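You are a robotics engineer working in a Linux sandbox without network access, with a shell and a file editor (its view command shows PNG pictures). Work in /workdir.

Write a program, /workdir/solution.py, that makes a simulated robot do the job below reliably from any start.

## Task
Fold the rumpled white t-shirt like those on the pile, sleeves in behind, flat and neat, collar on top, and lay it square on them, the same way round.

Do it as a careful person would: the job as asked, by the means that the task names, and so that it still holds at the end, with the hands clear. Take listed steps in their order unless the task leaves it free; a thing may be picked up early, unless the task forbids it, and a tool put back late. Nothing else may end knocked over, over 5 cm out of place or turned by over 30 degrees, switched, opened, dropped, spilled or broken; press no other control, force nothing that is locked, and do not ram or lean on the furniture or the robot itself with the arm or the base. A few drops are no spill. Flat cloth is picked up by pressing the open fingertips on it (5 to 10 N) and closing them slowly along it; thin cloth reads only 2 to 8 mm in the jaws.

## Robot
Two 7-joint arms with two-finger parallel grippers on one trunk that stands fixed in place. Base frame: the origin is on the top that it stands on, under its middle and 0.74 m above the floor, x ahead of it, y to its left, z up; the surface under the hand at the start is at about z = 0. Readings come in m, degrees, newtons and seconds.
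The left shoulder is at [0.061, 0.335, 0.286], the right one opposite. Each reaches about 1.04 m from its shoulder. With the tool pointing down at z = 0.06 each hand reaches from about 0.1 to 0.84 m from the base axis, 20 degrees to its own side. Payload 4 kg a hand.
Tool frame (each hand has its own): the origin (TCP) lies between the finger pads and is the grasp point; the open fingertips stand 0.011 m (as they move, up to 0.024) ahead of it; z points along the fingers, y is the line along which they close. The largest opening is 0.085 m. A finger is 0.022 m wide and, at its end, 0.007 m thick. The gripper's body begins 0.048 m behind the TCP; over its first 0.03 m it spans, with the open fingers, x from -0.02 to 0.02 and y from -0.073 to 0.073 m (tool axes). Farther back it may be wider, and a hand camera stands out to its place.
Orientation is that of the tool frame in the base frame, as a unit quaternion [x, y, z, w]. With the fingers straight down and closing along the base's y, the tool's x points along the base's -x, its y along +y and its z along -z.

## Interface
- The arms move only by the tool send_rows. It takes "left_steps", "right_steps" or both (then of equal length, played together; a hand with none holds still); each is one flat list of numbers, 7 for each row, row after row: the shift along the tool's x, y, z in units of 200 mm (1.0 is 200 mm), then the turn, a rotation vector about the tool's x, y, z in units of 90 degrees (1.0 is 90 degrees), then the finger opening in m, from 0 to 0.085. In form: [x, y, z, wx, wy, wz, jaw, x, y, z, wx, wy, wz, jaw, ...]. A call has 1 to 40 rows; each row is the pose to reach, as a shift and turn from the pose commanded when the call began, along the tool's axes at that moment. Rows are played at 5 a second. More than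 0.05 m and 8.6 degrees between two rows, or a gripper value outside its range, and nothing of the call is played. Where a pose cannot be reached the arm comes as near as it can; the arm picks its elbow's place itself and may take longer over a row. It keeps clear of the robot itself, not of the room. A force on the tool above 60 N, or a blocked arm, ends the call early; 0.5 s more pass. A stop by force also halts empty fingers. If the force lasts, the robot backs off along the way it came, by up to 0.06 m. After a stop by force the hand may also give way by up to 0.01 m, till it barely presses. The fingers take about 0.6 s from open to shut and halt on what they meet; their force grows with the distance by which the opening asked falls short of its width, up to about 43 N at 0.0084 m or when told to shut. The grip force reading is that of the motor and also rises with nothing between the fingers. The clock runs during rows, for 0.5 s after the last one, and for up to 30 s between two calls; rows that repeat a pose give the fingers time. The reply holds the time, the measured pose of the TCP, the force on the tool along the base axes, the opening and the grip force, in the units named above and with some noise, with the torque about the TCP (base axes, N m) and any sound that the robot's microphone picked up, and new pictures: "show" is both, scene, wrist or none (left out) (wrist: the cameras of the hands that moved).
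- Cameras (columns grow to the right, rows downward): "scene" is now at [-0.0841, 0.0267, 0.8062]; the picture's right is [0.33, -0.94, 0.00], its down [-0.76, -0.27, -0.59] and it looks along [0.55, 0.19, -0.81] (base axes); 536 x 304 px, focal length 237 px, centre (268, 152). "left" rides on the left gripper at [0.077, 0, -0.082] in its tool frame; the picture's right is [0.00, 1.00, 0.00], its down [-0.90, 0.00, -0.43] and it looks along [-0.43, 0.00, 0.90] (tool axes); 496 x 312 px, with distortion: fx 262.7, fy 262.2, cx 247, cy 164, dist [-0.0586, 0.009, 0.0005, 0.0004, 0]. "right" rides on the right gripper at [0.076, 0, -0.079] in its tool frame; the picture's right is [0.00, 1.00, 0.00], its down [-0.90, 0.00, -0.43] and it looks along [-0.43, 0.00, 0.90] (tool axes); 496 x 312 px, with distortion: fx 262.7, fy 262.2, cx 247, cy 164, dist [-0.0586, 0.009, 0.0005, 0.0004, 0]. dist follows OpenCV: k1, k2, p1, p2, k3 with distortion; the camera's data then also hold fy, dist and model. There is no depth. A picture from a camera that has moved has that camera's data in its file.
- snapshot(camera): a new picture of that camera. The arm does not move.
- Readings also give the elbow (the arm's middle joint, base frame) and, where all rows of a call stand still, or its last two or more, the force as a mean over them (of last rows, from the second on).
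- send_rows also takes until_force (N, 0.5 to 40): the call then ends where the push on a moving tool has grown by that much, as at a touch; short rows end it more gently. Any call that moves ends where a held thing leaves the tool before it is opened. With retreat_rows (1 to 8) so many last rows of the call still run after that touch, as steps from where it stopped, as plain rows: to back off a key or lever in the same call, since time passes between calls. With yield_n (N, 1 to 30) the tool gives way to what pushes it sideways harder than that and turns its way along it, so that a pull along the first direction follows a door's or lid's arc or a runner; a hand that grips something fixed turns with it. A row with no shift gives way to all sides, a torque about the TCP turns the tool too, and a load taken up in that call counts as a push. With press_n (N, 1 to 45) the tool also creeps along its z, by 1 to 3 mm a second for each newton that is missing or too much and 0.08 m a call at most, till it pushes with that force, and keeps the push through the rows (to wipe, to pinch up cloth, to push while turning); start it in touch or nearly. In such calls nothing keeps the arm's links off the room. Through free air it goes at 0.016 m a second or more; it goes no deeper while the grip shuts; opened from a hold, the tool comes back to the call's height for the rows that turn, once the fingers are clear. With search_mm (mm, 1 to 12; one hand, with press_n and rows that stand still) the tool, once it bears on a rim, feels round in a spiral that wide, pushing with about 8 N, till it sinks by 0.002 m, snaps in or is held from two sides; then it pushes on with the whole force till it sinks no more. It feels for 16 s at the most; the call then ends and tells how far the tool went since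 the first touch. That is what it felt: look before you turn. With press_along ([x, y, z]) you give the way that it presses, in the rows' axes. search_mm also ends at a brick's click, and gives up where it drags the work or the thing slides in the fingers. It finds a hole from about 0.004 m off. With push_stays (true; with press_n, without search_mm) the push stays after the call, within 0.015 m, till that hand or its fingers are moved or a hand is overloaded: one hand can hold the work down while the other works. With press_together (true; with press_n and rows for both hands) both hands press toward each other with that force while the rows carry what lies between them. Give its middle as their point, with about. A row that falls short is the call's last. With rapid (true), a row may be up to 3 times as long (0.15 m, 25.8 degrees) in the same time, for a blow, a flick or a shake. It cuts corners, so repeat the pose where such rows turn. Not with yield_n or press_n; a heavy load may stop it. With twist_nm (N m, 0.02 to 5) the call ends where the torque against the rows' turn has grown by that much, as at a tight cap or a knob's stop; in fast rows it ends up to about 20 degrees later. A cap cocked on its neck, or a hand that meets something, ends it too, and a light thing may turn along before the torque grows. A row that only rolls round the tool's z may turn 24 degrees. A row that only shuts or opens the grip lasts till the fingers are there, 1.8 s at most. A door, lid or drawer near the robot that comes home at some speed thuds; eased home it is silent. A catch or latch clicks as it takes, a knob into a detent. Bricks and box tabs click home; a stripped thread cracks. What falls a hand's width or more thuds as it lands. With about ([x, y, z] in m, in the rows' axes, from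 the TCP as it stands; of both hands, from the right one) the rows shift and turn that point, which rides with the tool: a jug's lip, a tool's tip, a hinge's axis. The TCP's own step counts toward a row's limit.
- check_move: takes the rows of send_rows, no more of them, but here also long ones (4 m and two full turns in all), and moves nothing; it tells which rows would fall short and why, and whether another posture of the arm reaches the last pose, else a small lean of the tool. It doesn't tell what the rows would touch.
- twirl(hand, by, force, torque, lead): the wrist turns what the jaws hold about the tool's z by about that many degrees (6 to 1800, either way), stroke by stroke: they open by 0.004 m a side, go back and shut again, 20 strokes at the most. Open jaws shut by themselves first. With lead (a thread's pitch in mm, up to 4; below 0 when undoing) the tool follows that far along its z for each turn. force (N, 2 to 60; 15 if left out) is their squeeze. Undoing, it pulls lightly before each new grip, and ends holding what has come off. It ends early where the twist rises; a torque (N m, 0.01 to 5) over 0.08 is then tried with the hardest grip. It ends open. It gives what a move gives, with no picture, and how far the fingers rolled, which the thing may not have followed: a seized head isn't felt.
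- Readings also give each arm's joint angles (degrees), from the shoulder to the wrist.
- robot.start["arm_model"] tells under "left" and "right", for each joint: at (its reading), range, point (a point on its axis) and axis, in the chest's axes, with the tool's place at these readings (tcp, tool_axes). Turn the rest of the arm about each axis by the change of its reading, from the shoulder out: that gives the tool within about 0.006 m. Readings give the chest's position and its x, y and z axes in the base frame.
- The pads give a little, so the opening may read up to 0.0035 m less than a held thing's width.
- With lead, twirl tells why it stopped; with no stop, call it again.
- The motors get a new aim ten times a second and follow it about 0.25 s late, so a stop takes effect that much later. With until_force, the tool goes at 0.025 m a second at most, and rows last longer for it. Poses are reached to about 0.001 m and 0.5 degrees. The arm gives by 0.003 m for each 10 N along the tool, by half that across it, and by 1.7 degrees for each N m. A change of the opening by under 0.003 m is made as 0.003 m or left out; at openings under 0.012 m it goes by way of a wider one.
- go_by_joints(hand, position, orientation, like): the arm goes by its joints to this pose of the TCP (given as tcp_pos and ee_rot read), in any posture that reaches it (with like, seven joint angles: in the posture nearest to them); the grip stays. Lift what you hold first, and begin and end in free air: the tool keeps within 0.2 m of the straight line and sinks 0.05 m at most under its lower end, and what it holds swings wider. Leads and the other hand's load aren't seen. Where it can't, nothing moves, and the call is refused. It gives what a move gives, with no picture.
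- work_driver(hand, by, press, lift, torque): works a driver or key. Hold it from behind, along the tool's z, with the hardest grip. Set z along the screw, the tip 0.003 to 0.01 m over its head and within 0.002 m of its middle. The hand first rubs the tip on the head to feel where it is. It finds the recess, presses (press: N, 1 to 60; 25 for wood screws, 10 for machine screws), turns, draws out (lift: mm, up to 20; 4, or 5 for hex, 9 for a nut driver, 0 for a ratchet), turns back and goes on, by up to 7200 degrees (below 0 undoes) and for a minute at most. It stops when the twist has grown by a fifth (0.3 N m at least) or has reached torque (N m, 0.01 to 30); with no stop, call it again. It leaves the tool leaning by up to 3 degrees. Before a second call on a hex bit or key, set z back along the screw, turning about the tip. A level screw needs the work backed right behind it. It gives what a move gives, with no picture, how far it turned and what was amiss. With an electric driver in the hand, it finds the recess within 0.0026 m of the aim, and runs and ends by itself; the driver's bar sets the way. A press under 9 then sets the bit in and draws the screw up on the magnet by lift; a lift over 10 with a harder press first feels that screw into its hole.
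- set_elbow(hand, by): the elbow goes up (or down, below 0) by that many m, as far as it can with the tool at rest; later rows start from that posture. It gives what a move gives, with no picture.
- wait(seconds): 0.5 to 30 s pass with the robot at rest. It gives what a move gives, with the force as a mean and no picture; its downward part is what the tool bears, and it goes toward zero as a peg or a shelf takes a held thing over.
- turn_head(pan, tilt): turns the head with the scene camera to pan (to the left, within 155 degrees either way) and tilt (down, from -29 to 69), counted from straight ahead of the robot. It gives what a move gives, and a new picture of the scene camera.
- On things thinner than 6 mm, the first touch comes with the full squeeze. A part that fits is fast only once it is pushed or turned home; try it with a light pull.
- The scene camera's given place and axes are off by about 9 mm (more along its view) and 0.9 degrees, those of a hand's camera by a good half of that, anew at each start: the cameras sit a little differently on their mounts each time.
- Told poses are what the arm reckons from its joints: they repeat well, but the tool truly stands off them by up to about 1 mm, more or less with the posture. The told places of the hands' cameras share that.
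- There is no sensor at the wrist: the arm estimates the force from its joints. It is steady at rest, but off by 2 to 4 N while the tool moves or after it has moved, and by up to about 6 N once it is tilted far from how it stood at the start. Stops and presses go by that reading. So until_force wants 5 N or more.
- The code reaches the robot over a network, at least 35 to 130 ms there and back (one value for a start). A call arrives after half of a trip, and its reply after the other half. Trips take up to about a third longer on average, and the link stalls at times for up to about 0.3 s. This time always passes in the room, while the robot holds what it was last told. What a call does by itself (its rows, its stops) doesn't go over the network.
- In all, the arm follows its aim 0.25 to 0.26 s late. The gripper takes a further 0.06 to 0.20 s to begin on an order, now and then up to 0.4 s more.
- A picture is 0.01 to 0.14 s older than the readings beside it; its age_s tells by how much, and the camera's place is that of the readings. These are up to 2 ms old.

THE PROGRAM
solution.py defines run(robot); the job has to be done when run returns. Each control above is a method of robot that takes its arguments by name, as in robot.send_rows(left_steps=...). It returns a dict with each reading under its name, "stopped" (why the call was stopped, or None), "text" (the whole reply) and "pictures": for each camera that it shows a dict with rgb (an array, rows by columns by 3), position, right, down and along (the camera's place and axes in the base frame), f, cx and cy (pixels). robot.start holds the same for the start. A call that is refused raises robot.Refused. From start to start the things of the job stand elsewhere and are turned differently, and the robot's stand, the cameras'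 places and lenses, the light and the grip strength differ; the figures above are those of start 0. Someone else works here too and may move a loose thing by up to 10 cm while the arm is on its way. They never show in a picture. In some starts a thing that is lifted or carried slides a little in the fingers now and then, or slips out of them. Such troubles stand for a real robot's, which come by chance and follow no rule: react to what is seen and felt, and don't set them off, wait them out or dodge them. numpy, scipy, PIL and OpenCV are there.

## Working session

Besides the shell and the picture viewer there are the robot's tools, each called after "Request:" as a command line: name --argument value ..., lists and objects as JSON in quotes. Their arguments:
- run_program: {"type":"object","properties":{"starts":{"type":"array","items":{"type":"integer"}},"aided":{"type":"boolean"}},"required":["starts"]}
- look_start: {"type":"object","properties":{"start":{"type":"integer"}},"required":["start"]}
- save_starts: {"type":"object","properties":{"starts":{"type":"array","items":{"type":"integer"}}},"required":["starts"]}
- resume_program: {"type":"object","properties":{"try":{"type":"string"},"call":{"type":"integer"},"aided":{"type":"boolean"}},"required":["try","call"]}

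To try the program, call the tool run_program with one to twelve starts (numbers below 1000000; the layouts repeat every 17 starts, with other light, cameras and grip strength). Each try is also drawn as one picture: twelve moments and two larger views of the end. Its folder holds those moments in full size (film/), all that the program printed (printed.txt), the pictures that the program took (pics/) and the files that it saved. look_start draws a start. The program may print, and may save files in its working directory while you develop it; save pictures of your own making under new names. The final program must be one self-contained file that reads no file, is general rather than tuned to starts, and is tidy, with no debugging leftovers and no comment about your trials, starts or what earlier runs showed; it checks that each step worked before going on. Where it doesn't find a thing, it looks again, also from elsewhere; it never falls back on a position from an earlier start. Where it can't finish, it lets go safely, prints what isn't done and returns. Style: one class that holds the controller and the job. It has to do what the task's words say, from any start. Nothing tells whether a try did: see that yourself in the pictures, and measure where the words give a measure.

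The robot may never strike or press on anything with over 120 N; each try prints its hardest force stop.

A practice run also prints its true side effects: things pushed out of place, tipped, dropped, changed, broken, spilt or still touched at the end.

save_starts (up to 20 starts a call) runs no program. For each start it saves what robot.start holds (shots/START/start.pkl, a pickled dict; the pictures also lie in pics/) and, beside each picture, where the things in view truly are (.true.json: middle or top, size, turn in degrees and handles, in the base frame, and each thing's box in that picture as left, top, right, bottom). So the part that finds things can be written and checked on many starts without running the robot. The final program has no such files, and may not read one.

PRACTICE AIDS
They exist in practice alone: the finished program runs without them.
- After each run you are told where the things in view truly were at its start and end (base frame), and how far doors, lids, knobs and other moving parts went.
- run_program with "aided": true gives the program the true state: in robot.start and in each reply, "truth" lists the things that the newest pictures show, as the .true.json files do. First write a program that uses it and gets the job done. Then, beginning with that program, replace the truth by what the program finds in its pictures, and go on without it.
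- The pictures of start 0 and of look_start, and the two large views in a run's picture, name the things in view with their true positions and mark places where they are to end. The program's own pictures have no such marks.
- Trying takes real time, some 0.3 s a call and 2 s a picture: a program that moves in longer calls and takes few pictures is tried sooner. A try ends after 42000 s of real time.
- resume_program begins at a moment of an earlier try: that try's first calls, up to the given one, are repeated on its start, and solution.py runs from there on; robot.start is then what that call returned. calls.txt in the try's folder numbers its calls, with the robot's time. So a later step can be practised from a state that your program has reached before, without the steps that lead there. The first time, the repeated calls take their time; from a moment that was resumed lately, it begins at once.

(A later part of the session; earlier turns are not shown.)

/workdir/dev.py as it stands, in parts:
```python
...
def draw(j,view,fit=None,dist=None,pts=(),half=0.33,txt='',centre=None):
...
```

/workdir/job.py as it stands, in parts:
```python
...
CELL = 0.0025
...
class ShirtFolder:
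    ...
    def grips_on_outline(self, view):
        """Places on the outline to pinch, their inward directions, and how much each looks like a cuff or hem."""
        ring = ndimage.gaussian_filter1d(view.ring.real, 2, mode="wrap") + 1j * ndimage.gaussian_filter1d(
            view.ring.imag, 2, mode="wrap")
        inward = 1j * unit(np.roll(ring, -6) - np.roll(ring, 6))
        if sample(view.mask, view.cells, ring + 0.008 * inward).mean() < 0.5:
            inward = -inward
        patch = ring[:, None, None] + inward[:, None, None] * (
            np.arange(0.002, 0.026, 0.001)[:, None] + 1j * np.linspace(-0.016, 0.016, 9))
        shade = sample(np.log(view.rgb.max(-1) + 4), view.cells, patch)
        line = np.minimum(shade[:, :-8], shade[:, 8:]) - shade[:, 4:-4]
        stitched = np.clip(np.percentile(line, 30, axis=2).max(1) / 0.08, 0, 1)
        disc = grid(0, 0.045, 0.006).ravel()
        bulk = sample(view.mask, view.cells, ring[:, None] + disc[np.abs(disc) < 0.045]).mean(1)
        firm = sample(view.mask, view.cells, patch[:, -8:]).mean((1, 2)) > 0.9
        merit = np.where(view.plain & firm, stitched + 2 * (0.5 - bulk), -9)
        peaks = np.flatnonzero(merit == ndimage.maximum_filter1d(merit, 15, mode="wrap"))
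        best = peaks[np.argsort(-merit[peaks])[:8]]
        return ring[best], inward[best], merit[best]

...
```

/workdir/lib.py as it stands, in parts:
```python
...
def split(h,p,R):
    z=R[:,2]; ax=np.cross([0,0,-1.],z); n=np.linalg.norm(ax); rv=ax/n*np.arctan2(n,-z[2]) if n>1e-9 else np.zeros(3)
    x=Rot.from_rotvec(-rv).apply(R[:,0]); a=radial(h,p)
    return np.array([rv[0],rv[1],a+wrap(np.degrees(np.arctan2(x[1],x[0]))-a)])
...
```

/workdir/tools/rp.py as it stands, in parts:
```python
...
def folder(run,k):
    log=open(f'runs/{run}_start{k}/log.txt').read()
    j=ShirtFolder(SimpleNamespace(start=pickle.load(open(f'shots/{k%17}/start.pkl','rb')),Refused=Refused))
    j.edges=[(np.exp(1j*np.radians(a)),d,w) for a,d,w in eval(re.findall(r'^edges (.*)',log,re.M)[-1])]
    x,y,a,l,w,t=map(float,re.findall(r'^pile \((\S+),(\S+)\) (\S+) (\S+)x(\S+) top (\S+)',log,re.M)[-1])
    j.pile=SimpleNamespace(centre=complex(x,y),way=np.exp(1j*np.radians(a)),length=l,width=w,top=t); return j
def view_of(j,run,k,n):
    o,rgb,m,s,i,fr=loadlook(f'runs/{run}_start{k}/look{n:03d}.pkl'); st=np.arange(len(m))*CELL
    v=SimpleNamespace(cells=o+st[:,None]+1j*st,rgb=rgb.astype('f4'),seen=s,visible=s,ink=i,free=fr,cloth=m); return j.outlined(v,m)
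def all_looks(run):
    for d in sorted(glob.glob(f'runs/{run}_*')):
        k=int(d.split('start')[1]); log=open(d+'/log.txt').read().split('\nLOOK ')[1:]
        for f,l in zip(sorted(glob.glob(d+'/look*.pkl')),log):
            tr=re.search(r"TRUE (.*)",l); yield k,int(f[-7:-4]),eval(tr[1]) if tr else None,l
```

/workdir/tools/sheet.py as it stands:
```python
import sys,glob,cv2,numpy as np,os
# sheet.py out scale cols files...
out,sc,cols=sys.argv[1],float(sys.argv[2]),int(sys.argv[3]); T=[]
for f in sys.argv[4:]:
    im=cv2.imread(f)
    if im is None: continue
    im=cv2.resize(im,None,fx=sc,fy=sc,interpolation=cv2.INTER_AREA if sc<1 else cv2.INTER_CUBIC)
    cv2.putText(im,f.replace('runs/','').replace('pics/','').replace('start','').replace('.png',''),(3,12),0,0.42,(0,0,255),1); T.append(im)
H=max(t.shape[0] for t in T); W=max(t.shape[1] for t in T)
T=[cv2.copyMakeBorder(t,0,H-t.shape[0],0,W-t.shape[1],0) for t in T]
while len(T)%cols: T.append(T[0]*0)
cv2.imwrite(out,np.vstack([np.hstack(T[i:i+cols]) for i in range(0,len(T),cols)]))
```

```bash
cd /workdir; python - <<'E'
import glob,re,numpy as np
pts=[]
for f in glob.glob('runs/01[3-9]_*/log.txt'):
    L=open(f).read().split('\n')
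    for i,l in enumerate(L):
        m=re.match(r'     ([lr]) (\[.*?\]) .*? q(\[.*?\])',l)
        if m and 'go_by' in L[i-1]:
            p=eval(m[2])
            if p[0]<0.125 and abs(p[1])<0.3: pts.append((m[1],*np.round(p,2),m[3]))
from collections import Counter
for k,v in sorted(Counter([p[:4] for p in pts]).items()): print(k[0],np.array(k[1:]),v,[p[4] for p in pts if p[:4]==k][0])
E
grep -h "audit" runs/019_start*/log.txt | sed 's/@[0-9]*//g' | awk '{m=0; for(i=1;i<=NF;i++){ if($i=="left"||$i=="right"||$i=="clash"){v=$(i+1)+0; if(v>m)m=v} } if(m>9) print}' | cut -c1-130 | sort | uniq -c | sort -rn | head -30
```

```text
l [-0.   -0.17  0.12] 1 [98, 37, 2, 90, -1, 53, -125]
l [ 0.03 -0.18  0.46] 1 [91, 19, -3, 56, 1, 92, -1]
l [ 0.03 -0.04  0.46] 1 [90, -5, -4, 86, -1, 80, 1]
l [ 0.03 -0.03  0.3 ] 3 [93, 8, -2, 99, 0, 73, 0]
l [0.03 0.02 0.3 ] 8 [89, 2, -7, 106, 0, 72, 0]
l [ 0.05 -0.12  0.12] 1 [91, 31, 0, 101, 0, 47, -76]
l [ 0.06 -0.14  0.12] 1 [88, 34, -1, 97, 1, 50, -52]
l [ 0.06 -0.09  0.12] 1 [75, 30, -20, 106, 14, 47, -87]
l [ 0.06 -0.02  0.46] 7 [89, -9, 0, 90, 0, 80, 0]
l [0.06 0.16 0.12] 1 [72, 10, -32, 142, 16, 41, 13]
l [ 0.07 -0.14  0.12] 1 [80, 32, -4, 101, -10, 44, 76]
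l [ 0.07 -0.11  0.12] 1 [75, 23, -4, 133, 75, -15, -47]
l [ 0.07 -0.02  0.46] 6 [90, -9, 1, 90, 0, 80, 0]
l [ 0.08 -0.19  0.12] 1 [100, 35, 2, 98, 28, 43, -90]
l [ 0.08 -0.17  0.12] 1 [89, 26, 10, 125, 81, -13, -67]
l [ 0.08 -0.16  0.12] 1 [90, 26, 11, 126, 82, -15, -66]
l [ 0.08 -0.14  0.12] 1 [88, 34, 1, 96, 0, 50, -47]
l [ 0.08 -0.11  0.12] 1 [75, 23, -3, 133, 70, -14, -45]
l [ 0.08 -0.07  0.46] 1 [78, -2, -9, 84, 0, 79, 0]
l [0.08 0.02 0.3 ] 2 [81, 2, -4, 106, 0, 72, 0]
l [0.08 0.04 0.18] 1 [86, 8, 1, 125, 0, 47, 0]
l [ 0.09 -0.12  0.12] 1 [82, 28, 1, 109, -14, 38, -115]
l [ 0.09 -0.09  0.46] 1 [81, 1, -5, 81, 0, 79, 0]
l [ 0.09 -0.03  0.12] 1 [77, 21, 0, 121, -16, 35, -96]
l [ 0.09 -0.03  0.3 ] 15 [82, 8, -3, 99, 0, 73, -1]
l [ 0.09 -0.02  0.46] 1 [88, -8, 2, 89, 0, 80, 0]
l [ 0.09 -0.01  0.46] 1 [82, -9, -2, 90, -1, 80, 1]
l [0.09 0.02 0.3 ] 1 [82, 1, -3, 106, 0, 72, 0]
l [ 0.1  -0.19  0.12] 1 [100, 31, 2, 115, 65, 23, -103]
l [ 0.1  -0.1   0.12] 1 [85, 29, 0, 106, 0, 46, 62]
l [ 0.1  -0.05  0.46] 1 [80, -4, -3, 86, 0, 79, 1]
l [ 0.1  -0.01  0.46] 1 [81, -8, -1, 89, 0, 82, 0]
l [ 0.1  -0.    0.46] 1 [81, -6, -2, 85, 0, 88, 0]
l [ 0.11 -0.18  0.46] 1 [83, 15, -3, 65, 1, 81, 0]
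l [ 0.11 -0.12  0.12] 1 [83, 32, -1, 100, 1, 48, -43]
l [ 0.11 -0.05  0.46] 1 [85, -4, 2, 86, 0, 79, 0]
l [0.11 0.01 0.47] 1 [78, -5, -2, 83, 0, 92, 0]
l [ 0.12 -0.14  0.12] 1 [70, 35, -20, 97, 15, 51, -124]
l [ 0.12 -0.13  0.12] 1 [100, 45, 2, 84, 25, 73, -138]
l [ 0.12 -0.1   0.12] 1 [83, 29, 2, 105, -1, 46, -108]
l [ 0.12 -0.06  0.12] 1 [78, 25, -3, 112, 2, 42, 59]
l [ 0.12 -0.    0.46] 1 [77, -7, -2, 87, -1, 84, 1]
l [0.12 0.18 0.12] 1 [41, 22, -1, 133, -16, 54, -12]
r [-0.07  0.13  0.3 ] 2 [103, 24, -2, 77, 1, 79, -1]
r [-0.07  0.15  0.3 ] 21 [105, 27, -1, 72, 1, 81, 0]
r [0.02 0.15 0.3 ] 3 [94, 24, -2, 77, 1, 79, -1]
r [ 0.03 -0.04  0.18] 1 [92, 8, -3, 125, 1, 47, -1]
r [ 0.03 -0.02  0.3 ] 11 [77, 2, -18, 106, 0, 72, -1]
r [0.03 0.03 0.3 ] 15 [92, 8, -4, 99, 1, 73, -1]
r [0.04 0.17 0.12] 3 [102, 29, 1, 111, 29, 27, -65]
r [ 0.07 -0.05  0.12] 1 [115, 17, 23, 129, 4, 40, -118]
r [0.07 0.12 0.12] 1 [94, 28, 0, 109, 15, 38, -65]
r [0.07 0.17 0.12] 1 [94, 33, 0, 99, 13, 42, -59]
r [0.07 0.17 0.46] 1 [88, 18, -2, 58, 1, 91, 0]
r [ 0.08 -0.04  0.18] 2 [85, 8, 0, 124, 0, 47, 0]
r [ 0.08 -0.02  0.3 ] 8 [84, 2, -1, 106, 0, 72, 0]
r [ 0.09 -0.16  0.12] 1 [50, 20, -27, 133, 5, 50, -19]
r [ 0.09 -0.02  0.3 ] 9 [77, 2, -8, 106, 0, 72, 0]
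r [0.09 0.03 0.3 ] 55 [82, 8, -3, 99, 1, 73, -1]
r [0.1  0.09 0.17] 1 [84, 24, 0, 104, 0, 52, -85]
r [0.1  0.15 0.3 ] 13 [84, 24, -2, 77, 1, 79, -1]
r [0.1  0.17 0.12] 1 [98, 37, 20, 92, -15, 54, -34]
r [0.1  0.2  0.17] 1 [79, 38, 0, 80, -13, 66, -73]
r [0.12 0.05 0.47] 1 [83, 4, 2, 74, 0, 93, 1]
r [0.12 0.2  0.46] 1 [82, 22, -3, 52, 2, 93, -1]
      3    audit ['travel', 'shoot_from', 'watch']: left 11.3 right 2.8 clash 0.0 of 25
      2    audit ['travel', 'approach', 'handle']: left 0.0 right 280.2 clash 0.0 of 25
      1    audit ['travel', 'shoot_from', 'watch']: left 10.6 right 2.8 clash 0.0 of 25
      1    audit ['travel', 'shoot_from', 'watch']: left 0.0 right 53.8 clash 0.0 of 25
      1    audit ['travel', 'shoot_from', 'watch']: left 0.0 right 47.4 clash 0.0 of 25
      1    audit ['travel', 'shoot_from', 'watch']: left 0.0 right 47.2 clash 2.0 of 25
      1    audit ['travel', 'shoot_from', 'watch']: left 0.0 right 38.0 clash 0.0 of 25
      1    audit ['travel', 'approach', 'handle']: left 9.1 right 0.0 clash 2.0 of 25
      1    audit ['travel', 'approach', 'handle']: left 0.0 right 298.3 clash 0.0 of 25
      1    audit ['let_go', 'recovering', 'spread_out']: left 0.0 right 54.1 clash 0.0 of 2
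      1    audit ['let_go', 'recovering', 'spread_out']: left 0.0 right 53.9 clash 0.0 of 2
      1    audit ['let_go', 'recovering', 'spread_out']: left 0.0 right 47.9 clash 0.0 of 2
      1    audit ['let_go', 'recovering', 'spread_out']: left 0.0 right 47.4 clash 0.0 of 2
      1    audit ['let_go', 'recovering', 'spread_out']: left 0.0 right 37.7 clash 0.0 of 2
      1    audit ['let_go', 'recovering', 'spread_out']: left 0.0 right 35.3 clash 0.0 of 2
      1    audit ['let_go', 'recovering', 'fold_in_half']: left 17.3 right 0.0 clash 0.0 of 4
      1    audit ['handle', 'spread_out', 'run']: left 9.2 right 10.1 clash 0.0 of 42
      1    audit ['handle', 'spread_out', 'run']: left 0.5 right 12.8 clash 9.6 of 54
      1    audit ['handle', 'fold_in_half', 'run']: left 12.9 right 6.6 clash 0.0 of 20
      1    audit ['go', 'pinch', 'handle']: left 9.8 right 0.0 clash 0.0 of 11
```

```bash
cd /workdir; python tools/sheet.py view/s.png 0.9 6 runs/019_start86/v*.png; grep "^HANDLE\|trying\|^crease\|^pairs\|^LOOK" runs/019_start86/log.txt | cut -c1-150 | head -120
```

```text
LOOK (0.185,0.142) area 0.035 cut 0
LOOK (0.188,0.138) area 0.035 cut 0
crease m0.51 e8.5 [ 1.41 -0.01]
pairs 
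HANDLE draw_out cost 0.1 total -6.6 {'left': ['(0.188,0.052)', 0, '(0.582,0.078)', 57, 0]}
LOOK (0.431,0.063) area 0.046 cut 0
HANDLE draw_out cost 0.1 total 0.1 {'left': ['(0.273,0.080)', 0, '(0.582,0.078)', -141, 0]}
LOOK (0.343,0.011) area 0.068 cut 0
HANDLE open_up cost 0.4 total 0.7 {'left': ['(0.559,0.069)', 0, '(0.659,0.111)', 18, 0], 'right': ['(0.170,-0.061)', 10, '(0.334,-0.139)', 18, 0]}
LOOK (0.435,0.045) area 0.085 cut 0
crease m0.84 e9.6 [-0.06  0.02]
pairs 
HANDLE draw_out cost 0.1 total -6.5 {'left': ['(0.400,0.185)', 0, '(0.582,0.078)', -59, 0]}
LOOK (0.383,-0.001) area 0.058 cut 0
HANDLE draw_out cost 0.1 total 0.1 {'left': ['(0.250,-0.048)', 0, '(0.582,0.078)', 164, 0]}
LOOK (0.410,0.053) area 0.075 cut 0
HANDLE open_up cost 0.1 total 0.4 {'left': ['(0.591,0.083)', 0, '(0.651,0.104)', 26, 0], 'right': ['(0.210,0.006)', 0, '(0.342,-0.133)', 26, 0]}
LOOK (0.457,0.049) area 0.071 cut 0
crease m0.80 e9.7 [ 5.3  -0.01]
pairs 
HANDLE draw_out cost 0.1 total -6.6 {'left': ['(0.328,0.101)', 0, '(0.582,0.078)', -172, 0]}
LOOK (0.369,0.034) area 0.055 cut 0
HANDLE open_up cost 0.1 total 0.5 {'left': ['(0.566,0.080)', 0, '(0.644,0.100)', 12, 0], 'right': ['(0.227,-0.075)', 0, '(0.348,-0.128)', 12, 0]}
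LOOK (0.422,0.037) area 0.069 cut 0
crease m0.79 e7.7 [1.45 0.02]
pairs 
HANDLE draw_out cost 0.1 total -6.0 {'left': ['(0.313,0.080)', 0, '(0.582,0.078)', -79, 0]}
LOOK (0.419,0.031) area 0.051 cut 0
HANDLE draw_out cost 0.1 total 0.1 {'left': ['(0.278,0.038)', 0, '(0.582,0.078)', -164, 0]}
LOOK (0.373,0.026) area 0.062 cut 7
HANDLE open_up cost 0.4 total 0.6 {'left': ['(0.569,0.071)', 0, '(0.612,0.054)', 23, 0], 'right': ['(0.198,0.031)', 0, '(0.288,-0.133)', 23, 0]}
LOOK (0.406,0.047) area 0.079 cut 0
crease m0.89 e5.8 [ 2.11 -0.  ]
pairs 
HANDLE draw_out cost 0.1 total -6.0 {'left': ['(0.414,0.196)', 0, '(0.582,0.078)', -44, 0]}
LOOK (0.369,0.034) area 0.058 cut 0
HANDLE open_up cost 0.1 total 0.4 {'left': ['(0.552,0.078)', 0, '(0.638,0.095)', 23, 0], 'right': ['(0.205,-0.008)', 0, '(0.355,-0.123)', 23, 0]}
LOOK (0.446,0.047) area 0.083 cut 0
crease m0.85 e6.4 [2.08 0.01]
pairs 
HANDLE draw_out cost 0.1 total -6.9 {'left': ['(0.377,-0.145)', 0, '(0.582,0.078)', 144, 0]}
trying again: the right hand was held up: stopped (right hand): the arm was blocked; the commanded pose is now the measured one
LOOK (0.447,0.048) area 0.085 cut 6
crease m0.85 e5.9 [ 1.08 -0.01]
pairs 
HANDLE draw_out cost 0.1 total -7.2 {'left': ['(0.408,0.209)', 0, '(0.582,0.078)', -49, 0]}
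LOOK (0.376,0.014) area 0.058 cut 0
HANDLE open_up cost 1.1 total 1.6 {'right': ['(0.571,0.072)', 0, '(0.517,-0.067)', 2, 0], 'left': ['(0.210,-0.007)', 0, '(0.160,-0.163)', 2, 10]}
LOOK (0.315,-0.035) area 0.075 cut 0
crease m0.77 e8.5 [ 3.93 -0.01]
pairs 
HANDLE draw_out cost 0.1 total -6.6 {'left': ['(0.330,0.122)', 0, '(0.582,0.078)', -36, 0]}
LOOK (0.348,0.035) area 0.070 cut 6
HANDLE open_up cost 0.1 total 0.4 {'left': ['(0.559,0.067)', 0, '(0.650,0.104)', 33, 0], 'right': ['(0.173,0.038)', 0, '(0.343,-0.132)', 33, 0]}
LOOK (0.441,0.056) area 0.080 cut 0
crease m0.88 e7.0 [2.17 0.02]
pairs shoulders-down
HANDLE lay_face_down cost 5.1 total 18.1 {'right': ['(0.376,-0.139)', 0, '(0.278,-0.074)', 10, 10], 'left': ['(0.354,0.110)', 10, '(0.211,0.176)', 10,
LOOK (0.336,0.136) area 0.084 cut 0
crease m0.91 e5.8 [2.59 0.06]
pairs shoulders-down
HANDLE lay_face_down cost 5.4 total 18.4 {'right': ['(0.237,0.021)', 10, '(0.278,-0.074)', 23, 10], 'left': ['(0.272,0.269)', 21, '(0.211,0.176)', 23,
LOOK (0.351,0.085) area 0.082 cut 0
crease m0.84 e8.6 [0.73 0.04]
pairs 
HANDLE draw_out cost 0.1 total -6.7 {'left': ['(0.286,-0.070)', 0, '(0.582,0.078)', -166, 0]}
trying again: the right hand was held up: stopped (right hand): the force on the tool passed its limit at 60 N (the readings are from after the stop);
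LOOK (0.351,0.085) area 0.082 cut 0
crease m0.84 e8.6 [0.73 0.05]
pairs 
HANDLE draw_out cost 0.7 total -7.6 {'left': ['(0.285,-0.071)', 0, '(0.123,-0.063)', 13, 0]}
trying again: the right hand cannot get there: it found no way there; nothing moved
trying again: the right hand cannot get there: it found no way there; nothing moved
```

View /workdir/view/s.png

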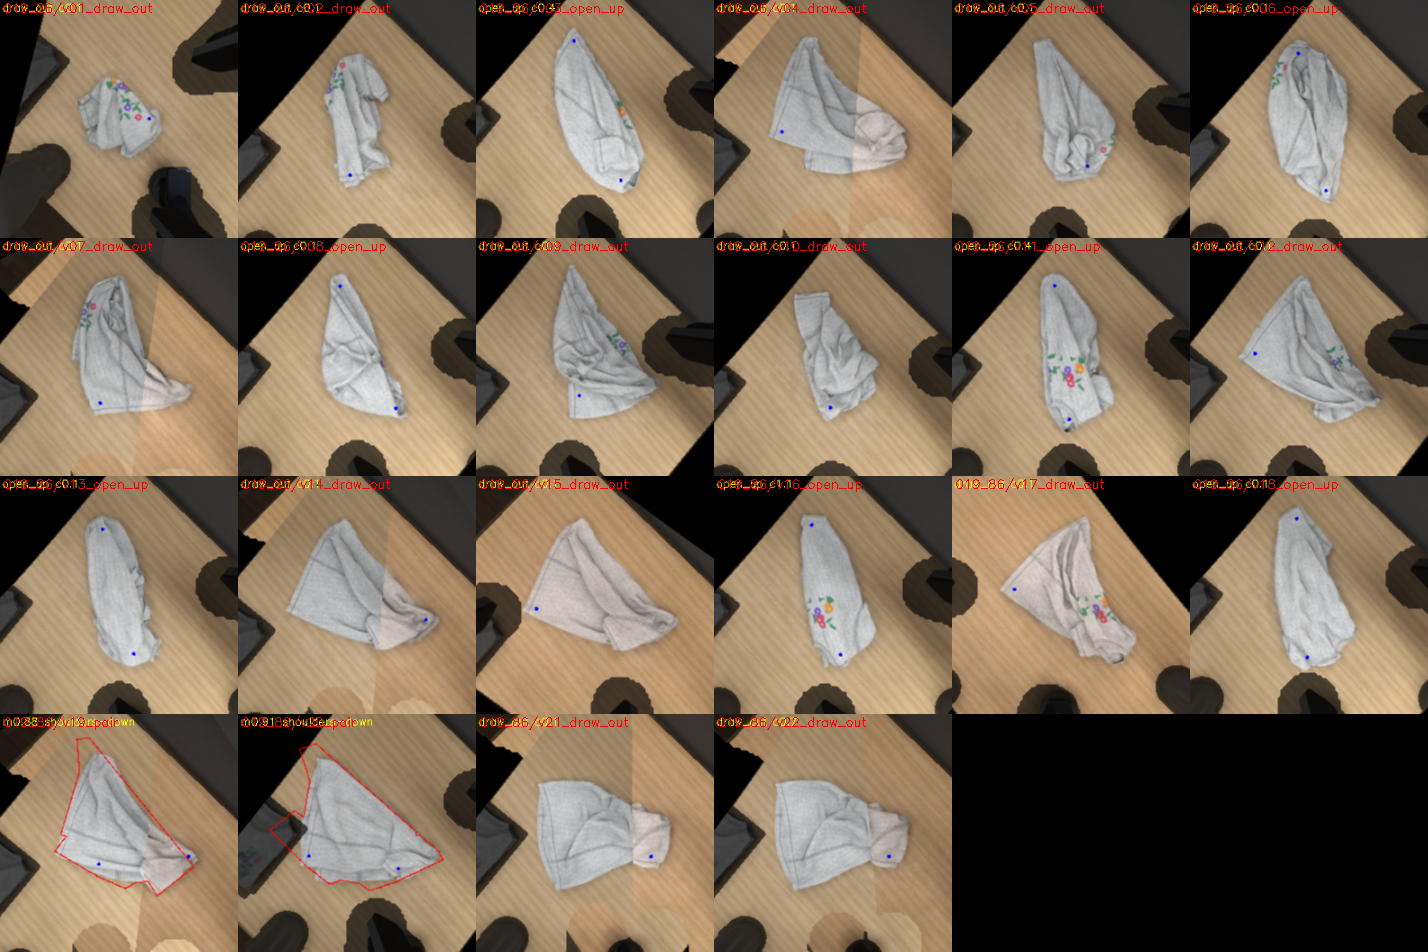

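```bash
cd /workdir; cat tools/big.py tools/rp.py; ls runs/019_start86/look*; grep -A1 "^LOOK" runs/019_start86/log.txt | grep TRUE | sed 's/.*own_corners//' | cut -c1-200; python tools/sheet.py view/s.png 1.8 3 runs/019_start86/v{04,06,07,09,12,15,17,20,21}*.png
```

```text
import sys; sys.path[:0]=['/workdir/tools']
from looks import *
# big.py run scale half cols k:look ...
run,sc,half,cols=sys.argv[1],float(sys.argv[2]),float(sys.argv[3]),int(sys.argv[4]); T=[]
for a in sys.argv[5:]:
    k,n_=a.split(':'); o,rgb,m,s,i,fr=loadlook(f'runs/{run}_start{k}/look{int(n_):03d}.pkl')
    c=np.argwhere(m); c=(c.min(0)+c.max(0))/2; n=int(half/C); g=np.median(rgb[m].max(-1))
    im=np.clip((rgb*(200/g)-60)*1.35,0,255).astype('u1')
    im=cv2.getRectSubPix(im,(2*n,2*n),(float(round(c[1])),float(round(c[0]))))[::-1,::-1]
    im=cv2.resize(im,None,fx=sc,fy=sc,interpolation=cv2.INTER_CUBIC); cv2.putText(im,a,(2,11),0,0.45,(255,255,0),1); T.append(im)
while len(T)%cols: T.append(T[0]*0)
cv2.imwrite('view/s.png',np.vstack([np.hstack(T[i:i+cols]) for i in range(0,len(T),cols)])[...,::-1])
import sys,pickle,re,glob; sys.path[:0]=['/workdir','/workdir/tools']
from job import *; import dev; from dev import c2,deg,draw
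from looks import loadlook
class Refused(Exception): pass
def folder(run,k):
    log=open(f'runs/{run}_start{k}/log.txt').read()
    j=ShirtFolder(SimpleNamespace(start=pickle.load(open(f'shots/{k%17}/start.pkl','rb')),Refused=Refused))
    j.edges=[(np.exp(1j*np.radians(a)),d,w) for a,d,w in eval(re.findall(r'^edges (.*)',log,re.M)[-1])]
    x,y,a,l,w,t=map(float,re.findall(r'^pile \((\S+),(\S+)\) (\S+) (\S+)x(\S+) top (\S+)',log,re.M)[-1])
    j.pile=SimpleNamespace(centre=complex(x,y),way=np.exp(1j*np.radians(a)),length=l,width=w,top=t); return j
def view_of(j,run,k,n):
    o,rgb,m,s,i,fr=loadlook(f'runs/{run}_start{k}/look{n:03d}.pkl'); st=np.arange(len(m))*CELL
    v=SimpleNamespace(cells=o+st[:,None]+1j*st,rgb=rgb.astype('f4'),seen=s,visible=s,ink=i,free=fr,cloth=m); return j.outlined(v,m)
def all_looks(run):
    for d in sorted(glob.glob(f'runs/{run}_*')):
        k=int(d.split('start')[1]); log=open(d+'/log.txt').read().split('\nLOOK ')[1:]
        for f,l in zip(sorted(glob.glob(d+'/look*.pkl')),log):
            tr=re.search(r"TRUE (.*)",l); yield k,int(f[-7:-4]),eval(tr[1]) if tr else None,l
runs/019_start86/look024.pkl
runs/019_start86/look048.pkl
runs/019_start86/look058.pkl
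runs/019_start86/look069.pkl
runs/019_start86/look081.pkl
runs/019_start86/look092.pkl
runs/019_start86/look103.pkl
runs/019_start86/look115.pkl
runs/019_start86/look127.pkl
runs/019_start86/look136.pkl
runs/019_start86/look147.pkl
runs/019_start86/look158.pkl
runs/019_start86/look167.pkl
runs/019_start86/look179.pkl
runs/019_start86/look191.pkl
runs/019_start86/look200.pkl
runs/019_start86/look211.pkl
runs/019_start86/look224.pkl
runs/019_start86/look235.pkl
runs/019_start86/look247.pkl
runs/019_start86/look260.pkl
runs/019_start86/look279.pkl
runs/019_start86/look297.pkl
': [[0.21, 0.149, 0.001], [0.185, 0.151, 0.001], [0.151, 0.089, 0.001], [0.167, 0.21, 0.007]], 'lies_open': 0.23, 'neck': [0.211, 0.075, 0.01]}
': [[0.21, 0.149, 0.001], [0.185, 0.151, 0.001], [0.151, 0.089, 0.001], [0.167, 0.21, 0.007]], 'lies_open': 0.23, 'neck': [0.211, 0.075, 0.01]}
': [[0.298, 0.129, 0.002], [0.296, -0.019, 0.019], [0.514, 0.019, 0.001], [0.396, 0.001, 0.008]], 'lies_open': 0.32, 'neck': [0.532, 0.092, 0.002]}
': [[0.503, 0.066, 0.002], [0.457, 0.097, 0.005], [0.202, -0.01, 0.025], [0.276, 0.014, 0.001]], 'lies_open': 0.45, 'neck': [0.159, -0.092, 0.024]}
': [[0.55, 0.185, 0.002], [0.53, 0.171, 0.004], [0.361, -0.076, 0.035], [0.293, 0.114, 0.003]], 'lies_open': 0.57, 'neck': [0.325, -0.127, 0.002]}
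': [[0.487, 0.034, 0.002], [0.506, 0.043, 0.002], [0.243, -0.022, 0.045], [0.348, -0.048, 0.001]], 'lies_open': 0.39, 'neck': [0.221, 0.031, 0.01]}
': [[0.306, -0.035, 0.002], [0.286, 0.103, 0.002], [0.544, 0.054, 0.029], [0.465, 0.035, 0.001]], 'lies_open': 0.49, 'neck': [0.578, 0.017, 0.02]}
': [[0.329, -0.057, 0.002], [0.303, 0.024, 0.002], [0.606, 0.063, 0.026], [0.457, 0.181, 0.005]], 'lies_open': 0.48, 'neck': [0.643, 0.053, 0.002]}
': [[0.426, 0.019, 0.023], [0.529, 0.094, 0.019], [0.262, 0.001, 0.014], [0.278, 0.048, 0.001]], 'lies_open': 0.38, 'neck': [0.209, -0.105, 0.017]}
': [[0.473, 0.062, 0.016], [0.595, 0.089, 0.022], [0.341, -0.031, 0.015], [0.252, 0.096, 0.002]], 'lies_open': 0.46, 'neck': [0.348, -0.133, 0.002]}
': [[0.425, 0.027, 0.01], [0.299, -0.015, 0.001], [0.353, 0.028, 0.023], [0.582, 0.138, 0.001]], 'lies_open': 0.34, 'neck': [0.348, 0.064, 0.008]}
': [[0.455, 0.02, 0.002], [0.516, 0.061, 0.002], [0.25, 0.014, 0.026], [0.298, -0.051, 0.001]], 'lies_open': 0.42, 'neck': [0.177, 0.04, 0.011]}
': [[0.492, 0.189, 0.002], [0.568, 0.113, 0.004], [0.307, -0.065, 0.01], [0.236, 0.021, 0.015]], 'lies_open': 0.54, 'neck': [0.28, -0.13, 0.025]}
': [[0.464, 0.118, 0.002], [0.467, 0.064, 0.002], [0.22, 0.008, 0.016], [0.266, 0.078, 0.001]], 'lies_open': 0.39, 'neck': [0.235, -0.08, 0.008]}
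': [[0.552, 0.179, 0.002], [0.536, 0.168, 0.002], [0.357, -0.097, 0.023], [0.296, -0.026, 0.003]], 'lies_open': 0.55, 'neck': [0.358, -0.157, 0.002]}
': [[0.552, 0.179, 0.002], [0.536, 0.168, 0.002], [0.357, -0.097, 0.023], [0.296, -0.026, 0.003]], 'lies_open': 0.55, 'neck': [0.358, -0.157, 0.002]}
': [[0.517, 0.079, 0.002], [0.458, 0.08, 0.004], [0.267, 0.061, 0.001], [0.309, -0.075, 0.001]], 'lies_open': 0.39, 'neck': [0.184, 0.009, 0.002]}
': [[0.476, 0.026, 0.002], [0.427, 0.074, 0.005], [0.145, -0.075, 0.008], [0.172, -0.097, 0.001]], 'lies_open': 0.48, 'neck': [0.147, -0.176, 0.013]}
': [[0.462, 0.065, 0.009], [0.544, 0.015, 0.002], [0.306, -0.019, 0.001], [0.22, 0.083, 0.001]], 'lies_open': 0.46, 'neck': [0.22, -0.081, 0.006]}
': [[0.457, 0.204, 0.004], [0.61, 0.156, 0.002], [0.35, 0.171, 0.004], [0.276, -0.065, 0.001]], 'lies_open': 0.54, 'neck': [0.329, -0.083, 0.004]}
': [[0.337, 0.276, 0.004], [0.462, 0.27, 0.002], [0.202, 0.242, 0.004], [0.217, 0.007, 0.001]], 'lies_open': 0.57, 'neck': [0.259, 0.004, 0.001]}
': [[0.272, 0.208, 0.006], [0.4, 0.247, 0.002], [0.371, -0.033, 0.001], [0.27, -0.1, 0.007]], 'lies_open': 0.55, 'neck': [0.322, -0.081, 0.003]}
': [[0.272, 0.208, 0.006], [0.4, 0.247, 0.002], [0.371, -0.033, 0.001], [0.27, -0.1, 0.007]], 'lies_open': 0.55, 'neck': [0.322, -0.081, 0.003]}
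```

View /workdir/view/s.png

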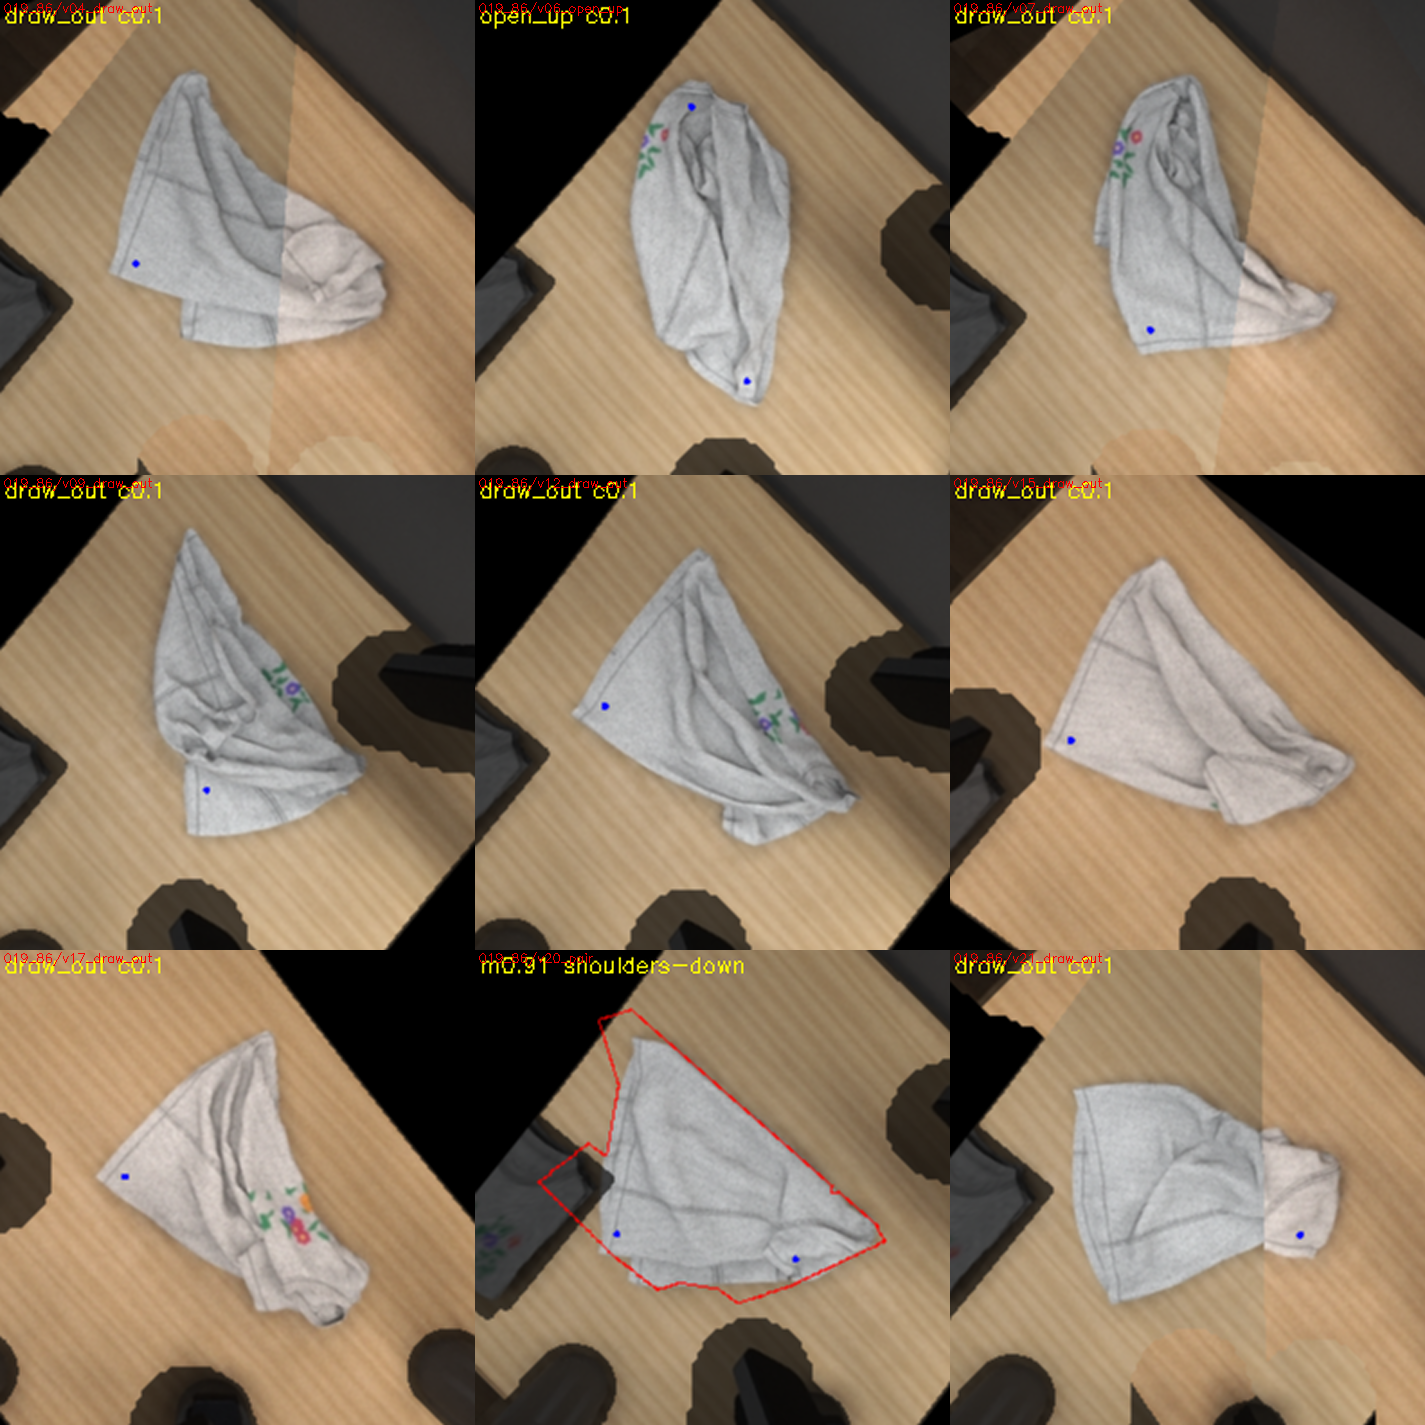

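```bash
cd /workdir; cat > tools/cuffs.py <<'E'
import sys; sys.path[:0]=['/workdir/tools']
from rp import *
T=[]; sel=[]
for run in sys.argv[1].split(','):
    prev=''
    for k,n,tr,l in all_looks(run):
        if 'HANDLE draw_out' in l and 'crease' in l and tr and tr['lies_open']>float(sys.argv[2]): sel.append((run,k,n))
print(len(sel))
for run,k,n in sel[int(sys.argv[3]):][:24]:
    j=folder(run,k); v=view_of(j,run,k,n); j.dbg=None
    e,i,m=j.grips_on_outline(v)
    im=draw(j,v,half=0.29); g=np.median(v.rgb[v.mask].max(-1)); im=np.clip((im*(200/g)-50)*1.25,0,255).astype('u1')
    im=cv2.resize(im,None,fx=1.25,fy=1.25,interpolation=cv2.INTER_CUBIC); h=im.shape[0]//2
    P=lambda z:(int(h-(z-v.centre).imag/CELL*1.25),int(h-(z-v.centre).real/CELL*1.25))
    if j.dbg:
        for r,inw,s in list(zip(*j.dbg))[::2]: cv2.circle(im,P(r-0.012*inw),1,(int(255*s),0,int(255*(1-s))),-1)
    for a,(p,inw,mm) in enumerate(list(zip(e,i,m))[:3]):
        cv2.circle(im,P(p),4 if a else 7,(0,160,0),2); cv2.putText(im,f'{mm:.1f}',P(p-0.035*inw+0.015j),0,0.4,(0,0,0),1)
    cv2.putText(im,f'{run}:{k}:{n}',(2,11),0,0.4,(255,255,0),1); T.append(im)
while len(T)%6: T.append(T[0]*0)
cv2.imwrite('view/s.png',np.vstack([np.hstack(T[i:i+6]) for i in range(0,len(T),6)])[...,::-1])
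E
cp job.py old_job5.py; cat tools/e.py
sed -i 's/^        disc = grid(0, 0.045, 0.006).ravel()/        self.dbg = ring, inward, stitched\n&/' job.py; python tools/cuffs.py 019,018,017 0.4 0
```

```text
class Ed:
    def __init__(s,f): s.f=f; s.s=open(f).read()
    def rep(s,a,b,n=1):
        assert s.s.count(a)>=1,a
        assert n is None or s.s.count(a)==n,(s.s.count(a),a)
        s.s=s.s.replace(a,b)
    def between(s,a,b,new):
        i=s.s.index(a); j=s.s.index(b,i); s.s=s.s[:i]+new+s.s[j:]
    def save(s): open(s.f,'w').write(s.s)
23
```

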